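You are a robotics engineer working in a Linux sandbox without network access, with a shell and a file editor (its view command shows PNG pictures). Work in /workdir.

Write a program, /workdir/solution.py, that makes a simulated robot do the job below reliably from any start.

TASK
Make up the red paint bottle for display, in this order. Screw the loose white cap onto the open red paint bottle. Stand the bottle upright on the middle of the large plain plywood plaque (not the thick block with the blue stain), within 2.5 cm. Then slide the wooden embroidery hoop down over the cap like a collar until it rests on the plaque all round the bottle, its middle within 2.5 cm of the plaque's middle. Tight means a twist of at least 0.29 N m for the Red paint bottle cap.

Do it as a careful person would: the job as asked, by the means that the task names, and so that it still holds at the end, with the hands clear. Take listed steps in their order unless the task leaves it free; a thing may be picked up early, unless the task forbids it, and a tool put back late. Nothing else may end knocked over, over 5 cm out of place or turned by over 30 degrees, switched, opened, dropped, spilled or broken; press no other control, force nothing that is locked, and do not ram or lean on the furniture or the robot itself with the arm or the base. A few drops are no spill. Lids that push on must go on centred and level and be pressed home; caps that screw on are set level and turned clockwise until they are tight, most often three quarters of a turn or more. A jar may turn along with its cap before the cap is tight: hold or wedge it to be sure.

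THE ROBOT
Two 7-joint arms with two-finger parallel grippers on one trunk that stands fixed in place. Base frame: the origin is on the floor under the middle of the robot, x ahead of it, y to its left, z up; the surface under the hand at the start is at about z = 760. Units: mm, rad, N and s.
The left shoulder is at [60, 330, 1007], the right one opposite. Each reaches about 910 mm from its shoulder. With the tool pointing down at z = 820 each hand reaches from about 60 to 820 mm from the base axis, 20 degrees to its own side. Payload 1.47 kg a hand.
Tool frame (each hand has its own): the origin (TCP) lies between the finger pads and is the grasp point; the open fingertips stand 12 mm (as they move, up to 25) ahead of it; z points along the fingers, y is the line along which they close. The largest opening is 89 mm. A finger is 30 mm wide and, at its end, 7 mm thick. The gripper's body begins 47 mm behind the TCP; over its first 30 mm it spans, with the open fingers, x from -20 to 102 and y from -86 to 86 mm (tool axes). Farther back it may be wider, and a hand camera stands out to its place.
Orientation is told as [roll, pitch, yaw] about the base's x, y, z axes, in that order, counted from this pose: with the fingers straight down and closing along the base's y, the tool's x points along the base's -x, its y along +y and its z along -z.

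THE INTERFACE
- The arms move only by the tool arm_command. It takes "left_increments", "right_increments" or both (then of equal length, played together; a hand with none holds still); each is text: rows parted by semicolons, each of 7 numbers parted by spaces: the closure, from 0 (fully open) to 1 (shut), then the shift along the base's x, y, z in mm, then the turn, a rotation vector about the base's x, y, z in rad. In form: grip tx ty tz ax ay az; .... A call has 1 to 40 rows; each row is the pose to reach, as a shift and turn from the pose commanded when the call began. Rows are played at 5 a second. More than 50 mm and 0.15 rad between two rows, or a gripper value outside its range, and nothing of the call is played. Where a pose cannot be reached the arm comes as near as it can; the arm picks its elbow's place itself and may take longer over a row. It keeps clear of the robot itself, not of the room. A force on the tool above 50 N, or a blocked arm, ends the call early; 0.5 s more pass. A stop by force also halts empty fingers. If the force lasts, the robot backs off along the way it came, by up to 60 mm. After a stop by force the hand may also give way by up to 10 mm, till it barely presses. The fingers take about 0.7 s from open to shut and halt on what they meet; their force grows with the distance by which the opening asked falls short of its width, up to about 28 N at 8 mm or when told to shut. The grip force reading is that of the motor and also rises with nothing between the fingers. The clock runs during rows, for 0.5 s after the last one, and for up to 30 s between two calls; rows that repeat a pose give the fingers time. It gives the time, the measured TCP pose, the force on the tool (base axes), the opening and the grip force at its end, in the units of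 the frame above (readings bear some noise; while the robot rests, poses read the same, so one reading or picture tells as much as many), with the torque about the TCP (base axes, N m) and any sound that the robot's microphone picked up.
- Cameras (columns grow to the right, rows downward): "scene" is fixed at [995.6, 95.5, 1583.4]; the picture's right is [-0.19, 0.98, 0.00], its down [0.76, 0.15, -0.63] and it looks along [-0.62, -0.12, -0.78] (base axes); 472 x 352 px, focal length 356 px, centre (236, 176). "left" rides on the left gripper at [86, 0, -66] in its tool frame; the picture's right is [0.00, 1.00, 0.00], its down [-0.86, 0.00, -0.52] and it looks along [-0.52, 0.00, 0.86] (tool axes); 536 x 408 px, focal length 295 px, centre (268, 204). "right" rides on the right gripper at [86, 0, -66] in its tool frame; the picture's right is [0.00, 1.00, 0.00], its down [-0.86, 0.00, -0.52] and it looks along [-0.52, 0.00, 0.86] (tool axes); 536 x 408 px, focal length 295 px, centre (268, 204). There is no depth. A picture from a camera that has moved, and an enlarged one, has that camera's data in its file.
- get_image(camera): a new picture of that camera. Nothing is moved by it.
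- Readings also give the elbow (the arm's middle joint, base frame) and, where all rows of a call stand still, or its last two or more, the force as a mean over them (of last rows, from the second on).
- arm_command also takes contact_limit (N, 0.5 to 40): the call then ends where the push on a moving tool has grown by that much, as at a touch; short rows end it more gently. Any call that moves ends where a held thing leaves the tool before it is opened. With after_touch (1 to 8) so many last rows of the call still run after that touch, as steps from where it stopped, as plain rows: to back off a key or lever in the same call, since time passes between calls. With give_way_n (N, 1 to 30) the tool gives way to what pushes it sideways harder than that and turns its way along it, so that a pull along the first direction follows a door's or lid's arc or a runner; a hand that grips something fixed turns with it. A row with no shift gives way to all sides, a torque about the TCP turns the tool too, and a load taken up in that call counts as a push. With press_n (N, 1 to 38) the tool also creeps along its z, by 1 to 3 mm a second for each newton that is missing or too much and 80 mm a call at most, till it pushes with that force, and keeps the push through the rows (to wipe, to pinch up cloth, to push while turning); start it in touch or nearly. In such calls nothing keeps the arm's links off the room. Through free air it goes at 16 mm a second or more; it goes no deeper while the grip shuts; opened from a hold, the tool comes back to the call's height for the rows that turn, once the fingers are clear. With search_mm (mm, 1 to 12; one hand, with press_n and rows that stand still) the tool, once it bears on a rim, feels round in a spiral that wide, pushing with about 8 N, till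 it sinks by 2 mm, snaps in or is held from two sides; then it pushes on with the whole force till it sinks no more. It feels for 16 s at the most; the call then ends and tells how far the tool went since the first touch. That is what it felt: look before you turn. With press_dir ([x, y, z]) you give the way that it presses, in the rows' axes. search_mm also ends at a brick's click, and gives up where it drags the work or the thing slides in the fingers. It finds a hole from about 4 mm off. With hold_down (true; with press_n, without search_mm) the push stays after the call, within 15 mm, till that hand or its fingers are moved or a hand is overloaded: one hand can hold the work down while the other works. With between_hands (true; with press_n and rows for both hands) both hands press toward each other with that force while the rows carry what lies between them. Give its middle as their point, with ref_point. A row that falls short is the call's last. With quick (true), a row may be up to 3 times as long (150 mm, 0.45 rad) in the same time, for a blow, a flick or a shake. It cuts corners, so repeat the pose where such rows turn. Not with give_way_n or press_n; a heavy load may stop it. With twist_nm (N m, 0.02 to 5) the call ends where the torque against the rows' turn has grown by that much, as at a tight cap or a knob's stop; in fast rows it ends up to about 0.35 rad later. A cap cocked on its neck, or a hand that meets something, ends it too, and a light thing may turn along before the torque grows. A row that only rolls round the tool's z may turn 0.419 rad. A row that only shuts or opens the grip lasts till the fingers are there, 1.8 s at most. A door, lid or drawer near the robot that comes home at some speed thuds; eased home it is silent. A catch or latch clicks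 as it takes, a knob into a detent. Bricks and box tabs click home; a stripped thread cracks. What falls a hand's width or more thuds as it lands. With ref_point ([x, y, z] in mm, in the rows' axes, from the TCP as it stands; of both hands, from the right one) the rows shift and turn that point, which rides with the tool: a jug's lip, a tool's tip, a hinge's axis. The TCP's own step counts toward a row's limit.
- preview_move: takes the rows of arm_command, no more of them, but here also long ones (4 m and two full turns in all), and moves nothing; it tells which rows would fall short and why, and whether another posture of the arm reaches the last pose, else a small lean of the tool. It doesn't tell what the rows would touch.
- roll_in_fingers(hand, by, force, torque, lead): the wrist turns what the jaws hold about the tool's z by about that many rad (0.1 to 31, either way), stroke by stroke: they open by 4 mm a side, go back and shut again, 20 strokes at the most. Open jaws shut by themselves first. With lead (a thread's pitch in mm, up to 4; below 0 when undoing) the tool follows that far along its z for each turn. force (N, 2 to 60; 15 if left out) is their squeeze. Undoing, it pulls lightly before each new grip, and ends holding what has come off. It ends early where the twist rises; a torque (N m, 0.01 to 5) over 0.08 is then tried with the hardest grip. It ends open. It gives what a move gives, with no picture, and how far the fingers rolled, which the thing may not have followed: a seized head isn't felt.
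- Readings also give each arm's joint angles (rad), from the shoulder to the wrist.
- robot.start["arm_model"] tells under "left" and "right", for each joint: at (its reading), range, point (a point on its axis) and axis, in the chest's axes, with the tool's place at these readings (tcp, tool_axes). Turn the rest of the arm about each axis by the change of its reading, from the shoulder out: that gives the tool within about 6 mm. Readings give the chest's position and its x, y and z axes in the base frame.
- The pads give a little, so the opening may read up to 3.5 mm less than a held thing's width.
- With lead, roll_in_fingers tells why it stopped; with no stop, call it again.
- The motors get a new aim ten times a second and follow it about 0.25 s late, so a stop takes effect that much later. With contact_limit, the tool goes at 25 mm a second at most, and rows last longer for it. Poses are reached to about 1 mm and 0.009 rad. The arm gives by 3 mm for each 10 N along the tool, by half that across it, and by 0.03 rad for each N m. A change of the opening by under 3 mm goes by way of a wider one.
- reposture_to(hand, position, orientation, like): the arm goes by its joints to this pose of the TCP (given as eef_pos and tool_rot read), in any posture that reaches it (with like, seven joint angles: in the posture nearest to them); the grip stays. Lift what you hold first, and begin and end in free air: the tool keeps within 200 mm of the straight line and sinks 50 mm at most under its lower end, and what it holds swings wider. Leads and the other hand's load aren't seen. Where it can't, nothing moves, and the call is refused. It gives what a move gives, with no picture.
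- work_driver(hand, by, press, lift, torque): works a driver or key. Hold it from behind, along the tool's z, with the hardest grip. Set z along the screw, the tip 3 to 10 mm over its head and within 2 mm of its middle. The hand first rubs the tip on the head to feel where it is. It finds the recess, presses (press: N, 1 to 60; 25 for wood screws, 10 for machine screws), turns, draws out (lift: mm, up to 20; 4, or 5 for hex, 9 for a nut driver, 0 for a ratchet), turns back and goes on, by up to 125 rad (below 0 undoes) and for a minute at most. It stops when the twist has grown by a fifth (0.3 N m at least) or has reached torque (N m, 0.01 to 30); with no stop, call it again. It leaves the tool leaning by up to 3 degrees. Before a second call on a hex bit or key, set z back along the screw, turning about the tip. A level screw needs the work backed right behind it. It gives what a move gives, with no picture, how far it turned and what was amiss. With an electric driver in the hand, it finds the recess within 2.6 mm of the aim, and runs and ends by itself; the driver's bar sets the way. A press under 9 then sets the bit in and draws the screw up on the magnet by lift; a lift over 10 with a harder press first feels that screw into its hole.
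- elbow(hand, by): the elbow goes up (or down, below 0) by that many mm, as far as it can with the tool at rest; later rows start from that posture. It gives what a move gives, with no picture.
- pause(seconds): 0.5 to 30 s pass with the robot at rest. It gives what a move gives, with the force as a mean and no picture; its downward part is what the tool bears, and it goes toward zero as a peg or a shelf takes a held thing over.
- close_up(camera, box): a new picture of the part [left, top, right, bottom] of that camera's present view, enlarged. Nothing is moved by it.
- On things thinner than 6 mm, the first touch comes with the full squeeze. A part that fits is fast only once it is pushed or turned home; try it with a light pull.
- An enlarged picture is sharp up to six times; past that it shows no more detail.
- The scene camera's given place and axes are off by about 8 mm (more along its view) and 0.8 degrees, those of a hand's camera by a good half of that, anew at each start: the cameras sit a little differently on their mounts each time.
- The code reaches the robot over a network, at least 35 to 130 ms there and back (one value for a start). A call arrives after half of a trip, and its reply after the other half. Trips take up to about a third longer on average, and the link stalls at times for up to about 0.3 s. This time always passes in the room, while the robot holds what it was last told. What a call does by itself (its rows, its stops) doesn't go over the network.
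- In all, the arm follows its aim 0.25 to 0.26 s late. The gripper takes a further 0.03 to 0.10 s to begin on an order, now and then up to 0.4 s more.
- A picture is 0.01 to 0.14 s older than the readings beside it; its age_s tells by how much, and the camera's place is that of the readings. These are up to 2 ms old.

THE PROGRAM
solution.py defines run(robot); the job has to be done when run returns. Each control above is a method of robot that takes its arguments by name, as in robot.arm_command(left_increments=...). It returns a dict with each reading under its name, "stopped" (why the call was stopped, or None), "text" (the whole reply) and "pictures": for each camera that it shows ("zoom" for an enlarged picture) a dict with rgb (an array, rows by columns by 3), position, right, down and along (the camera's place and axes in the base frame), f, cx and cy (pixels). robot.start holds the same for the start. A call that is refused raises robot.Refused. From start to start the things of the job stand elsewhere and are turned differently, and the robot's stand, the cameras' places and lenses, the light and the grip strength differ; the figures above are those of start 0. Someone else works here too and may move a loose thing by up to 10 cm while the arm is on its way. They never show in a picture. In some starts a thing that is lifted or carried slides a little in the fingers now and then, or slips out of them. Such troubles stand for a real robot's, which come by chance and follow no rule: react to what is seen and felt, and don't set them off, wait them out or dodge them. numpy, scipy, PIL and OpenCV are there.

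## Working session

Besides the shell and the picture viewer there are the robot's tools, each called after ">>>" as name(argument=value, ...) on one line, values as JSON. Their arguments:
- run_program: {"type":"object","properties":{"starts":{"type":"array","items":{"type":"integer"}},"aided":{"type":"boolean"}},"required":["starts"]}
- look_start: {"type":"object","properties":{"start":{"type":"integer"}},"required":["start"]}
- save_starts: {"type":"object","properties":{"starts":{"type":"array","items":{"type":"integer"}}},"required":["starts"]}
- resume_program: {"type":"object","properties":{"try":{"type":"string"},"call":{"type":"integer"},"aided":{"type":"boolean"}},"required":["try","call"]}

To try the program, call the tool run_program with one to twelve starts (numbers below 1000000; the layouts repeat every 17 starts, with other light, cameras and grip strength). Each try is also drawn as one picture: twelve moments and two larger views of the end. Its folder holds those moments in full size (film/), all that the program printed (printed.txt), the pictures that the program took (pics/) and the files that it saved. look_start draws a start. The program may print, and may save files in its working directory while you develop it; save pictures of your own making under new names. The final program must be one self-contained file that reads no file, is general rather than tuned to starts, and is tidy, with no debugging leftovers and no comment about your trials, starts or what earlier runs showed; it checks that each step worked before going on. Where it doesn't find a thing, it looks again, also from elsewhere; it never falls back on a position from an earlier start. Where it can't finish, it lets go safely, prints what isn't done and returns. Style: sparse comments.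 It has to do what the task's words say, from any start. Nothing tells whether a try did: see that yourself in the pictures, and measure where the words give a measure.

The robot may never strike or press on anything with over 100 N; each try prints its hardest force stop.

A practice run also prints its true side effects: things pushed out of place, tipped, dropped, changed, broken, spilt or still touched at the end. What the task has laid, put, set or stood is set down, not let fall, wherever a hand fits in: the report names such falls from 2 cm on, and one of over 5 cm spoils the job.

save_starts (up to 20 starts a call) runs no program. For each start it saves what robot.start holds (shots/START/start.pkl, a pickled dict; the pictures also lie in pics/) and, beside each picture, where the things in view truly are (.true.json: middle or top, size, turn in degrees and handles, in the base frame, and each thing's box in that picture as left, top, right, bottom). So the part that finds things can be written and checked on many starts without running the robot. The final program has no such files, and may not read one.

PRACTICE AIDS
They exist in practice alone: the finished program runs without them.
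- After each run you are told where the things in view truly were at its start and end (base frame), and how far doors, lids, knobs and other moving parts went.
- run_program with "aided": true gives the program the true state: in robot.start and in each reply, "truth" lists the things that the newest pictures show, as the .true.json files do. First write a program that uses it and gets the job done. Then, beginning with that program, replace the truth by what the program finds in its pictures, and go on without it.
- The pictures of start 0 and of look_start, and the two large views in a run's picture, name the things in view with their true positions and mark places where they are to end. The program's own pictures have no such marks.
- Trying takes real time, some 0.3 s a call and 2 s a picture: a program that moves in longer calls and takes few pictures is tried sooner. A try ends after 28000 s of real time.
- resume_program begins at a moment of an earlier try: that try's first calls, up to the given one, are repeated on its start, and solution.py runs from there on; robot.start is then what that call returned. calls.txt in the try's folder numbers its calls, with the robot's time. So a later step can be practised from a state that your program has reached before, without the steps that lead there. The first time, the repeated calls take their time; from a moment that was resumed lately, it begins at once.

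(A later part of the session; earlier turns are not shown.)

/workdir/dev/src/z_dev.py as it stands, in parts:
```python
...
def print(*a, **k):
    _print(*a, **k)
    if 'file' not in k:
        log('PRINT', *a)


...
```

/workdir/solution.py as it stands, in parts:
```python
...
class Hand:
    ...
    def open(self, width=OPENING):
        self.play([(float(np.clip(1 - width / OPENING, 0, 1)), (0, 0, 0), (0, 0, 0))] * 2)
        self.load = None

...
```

```bash
cd /workdir; cat > /tmp/ends.py <<'E'
import glob, json, numpy as np
from PIL import Image, ImageDraw
tiles=[]
for d in sorted(glob.glob('runs/030_start50*')+glob.glob('runs/031_start5*')):
    n=int(d.split('start')[1])
    fs=sorted(glob.glob(d+'/pics/*_left.png')+glob.glob(d+'/pics/*_right.png'))
    f=fs[-3]
    im=Image.open(f).convert('RGB').resize((322,245))
    ImageDraw.Draw(im).text((4,4),f"{n} {f.split('/')[-1]}",fill=(255,255,0))
    tiles.append(im)
W=5
S=Image.new('RGB',(322*W,245*4))
for i,t in enumerate(tiles): S.paste(t,(322*(i%W),245*(i//W)))
S.save('/tmp/ends_hand.png')
ims=[Image.open(f'runs/031_start509/pics/{k}.png').convert('RGB') for k in [f.split('/')[-1][:-4] for f in sorted(glob.glob('runs/031_start509/pics/*_left.png')) if 160<=int(f.split('/')[-1][:3])<=190]]
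print(sorted(glob.glob('runs/031_start509/pics/1[5-9]*.png')))
S=Image.new('RGB',(536*3,408*2))
for i,t in enumerate(ims[:6]): S.paste(t,(536*(i%3),408*(i//3)))
S.save('/tmp/hoop509.png')
E
python3 /tmp/ends.py; sed -n 1236,1262p solution.py
```

```text
['runs/031_start509/pics/158_left.png', 'runs/031_start509/pics/165_left.png', 'runs/031_start509/pics/168_left.png', 'runs/031_start509/pics/177_left.png', 'runs/031_start509/pics/178_right.png', 'runs/031_start509/pics/179_scene.png', 'runs/031_start509/pics/184_left.png', 'runs/031_start509/pics/188_left.png', 'runs/031_start509/pics/198_left.png']

    def pick(self, kind, move):
        hand, grip, begin = move.hand, move.grip, move.begin
        self.attempt = kind, hand, begin
        self.other(hand).park()
        standing, opening = kind == "bottle" and not self.things[kind].lying, WIDTHS[kind] + SPARE[kind]
        hand.open(OPENING if standing else opening)
        p, R = grip_pose(self.things[kind].middle, grip, begin, grip.tilt)
        hand.travel(p - STANDOFF * R[:, 2], R, move.q)
        for within, back in ((30, 45), (10, 0))[:1 if kind == "cap" else 2]:
            thing = self.confirm(kind, hand, within)
            begin = begin if grip.facing is None else bearing(thing.axis) - grip.facing
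            p, R = grip_pose(thing.middle, grip, begin, grip.tilt)
            if np.isinf(self.plan.hindrance(thing, grip, R)):
                raise Retry("the hoop's clasp is in the way")
            if back:
                if kind == "hoop" and apart(thing.p, self.things["bottle"].p) < HOOP_R:
                    self.confirm("bottle", hand, 4)
                hand.go(p - back * R[:, 2], R)
        if standing:
            hand.go(p, R, speed=60)
            hand.open(WIDTHS[kind] + 12)
        else:
            hand.go(p + 16 * UP, R, speed=60)
            hand.settle(p + 16 * UP, R, 1.0)
            if not hand.touch(-(30 + PLAQUE_H) * UP):
                raise Retry(f"the fingers found nothing to rest on beside the {kind}")
```

View /tmp/ends_hand.png

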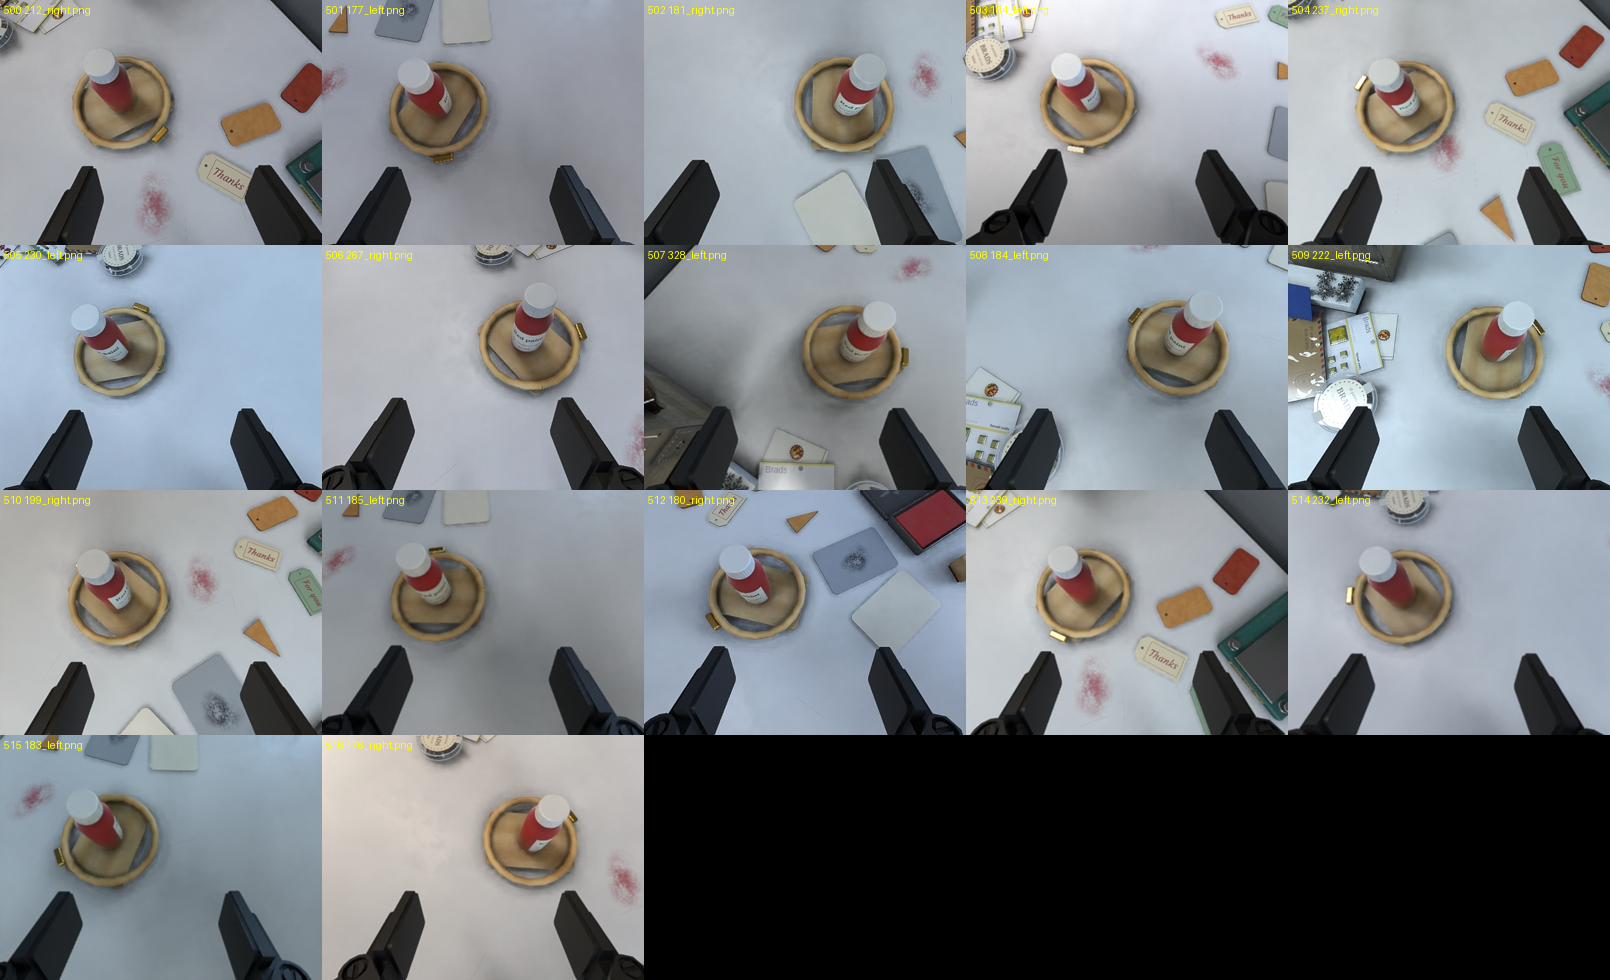

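View /tmp/hoop509.png

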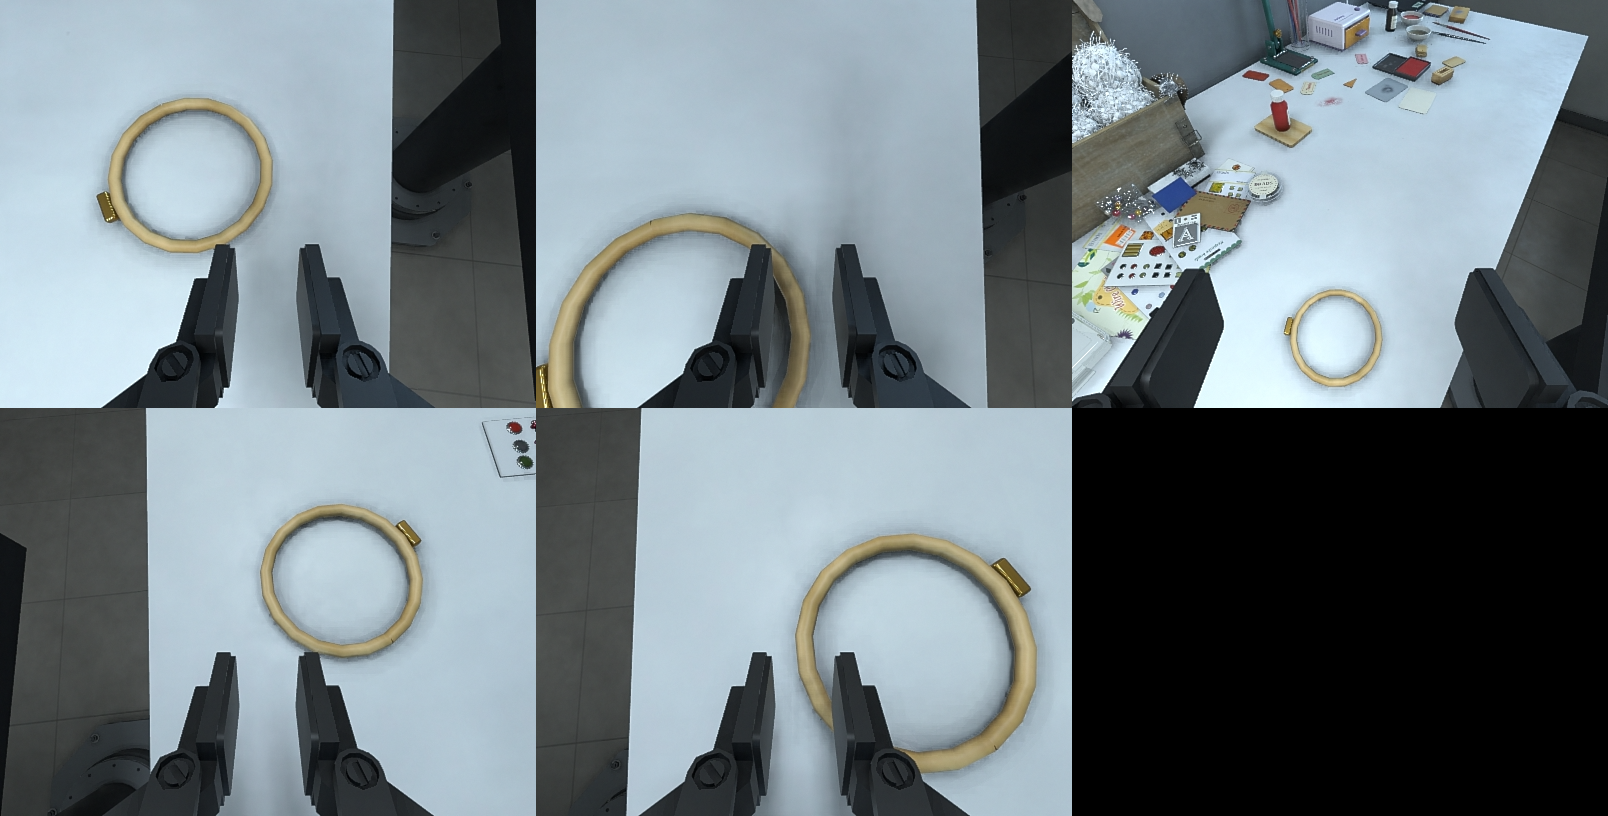

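```bash
cd /workdir; md5sum solution.py runs/031_start516/solution.py runs/030_start500/solution.py; grep -nE "^(import|from) " solution.py; grep -nE "open\(['\"]|np\.load|pickle|imwrite|\.save\(|truth|imread" solution.py; echo "-- comments"; grep -n "#" solution.py | head -30; grep -n "print(" solution.py
```

```text
8daf3ff36df64dd12f06193a4132d0d6  solution.py
8daf3ff36df64dd12f06193a4132d0d6  runs/031_start516/solution.py
8daf3ff36df64dd12f06193a4132d0d6  runs/030_start500/solution.py
2:from collections import Counter, namedtuple
4:import cv2
5:import numpy as np
6:from scipy import ndimage
7:from scipy.spatial.transform import Rotation
-- comments
9:# Lengths in mm. A thing's place is the middle of its underside.
333:# Colour layers are brightness, redness and woodiness. An edge's sense weighs inside minus outside;
334:# its last number weighs a step of either sign, for white parts, whose shade depends on the light.
785:                score *= 1.35  # only a thing of the job can lie where no other thing was
919:# inside: the thing's middle in the tool's axes. facing: a lying thing's axis from the hand's azimuth.
1117:    # Looking
1169:    # Carrying
1339:    # Capping
1487:    # Making up the display
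1591:                print(f"Trouble: {trouble}.")
1606:        print("The bottle is capped, stands on the plaque and wears the hoop.")
1608:        print(f"Stopped because {reason}. Not done: {job.undone()}.")
1612:            print(f"The hands are not clear: {trouble}.")
```

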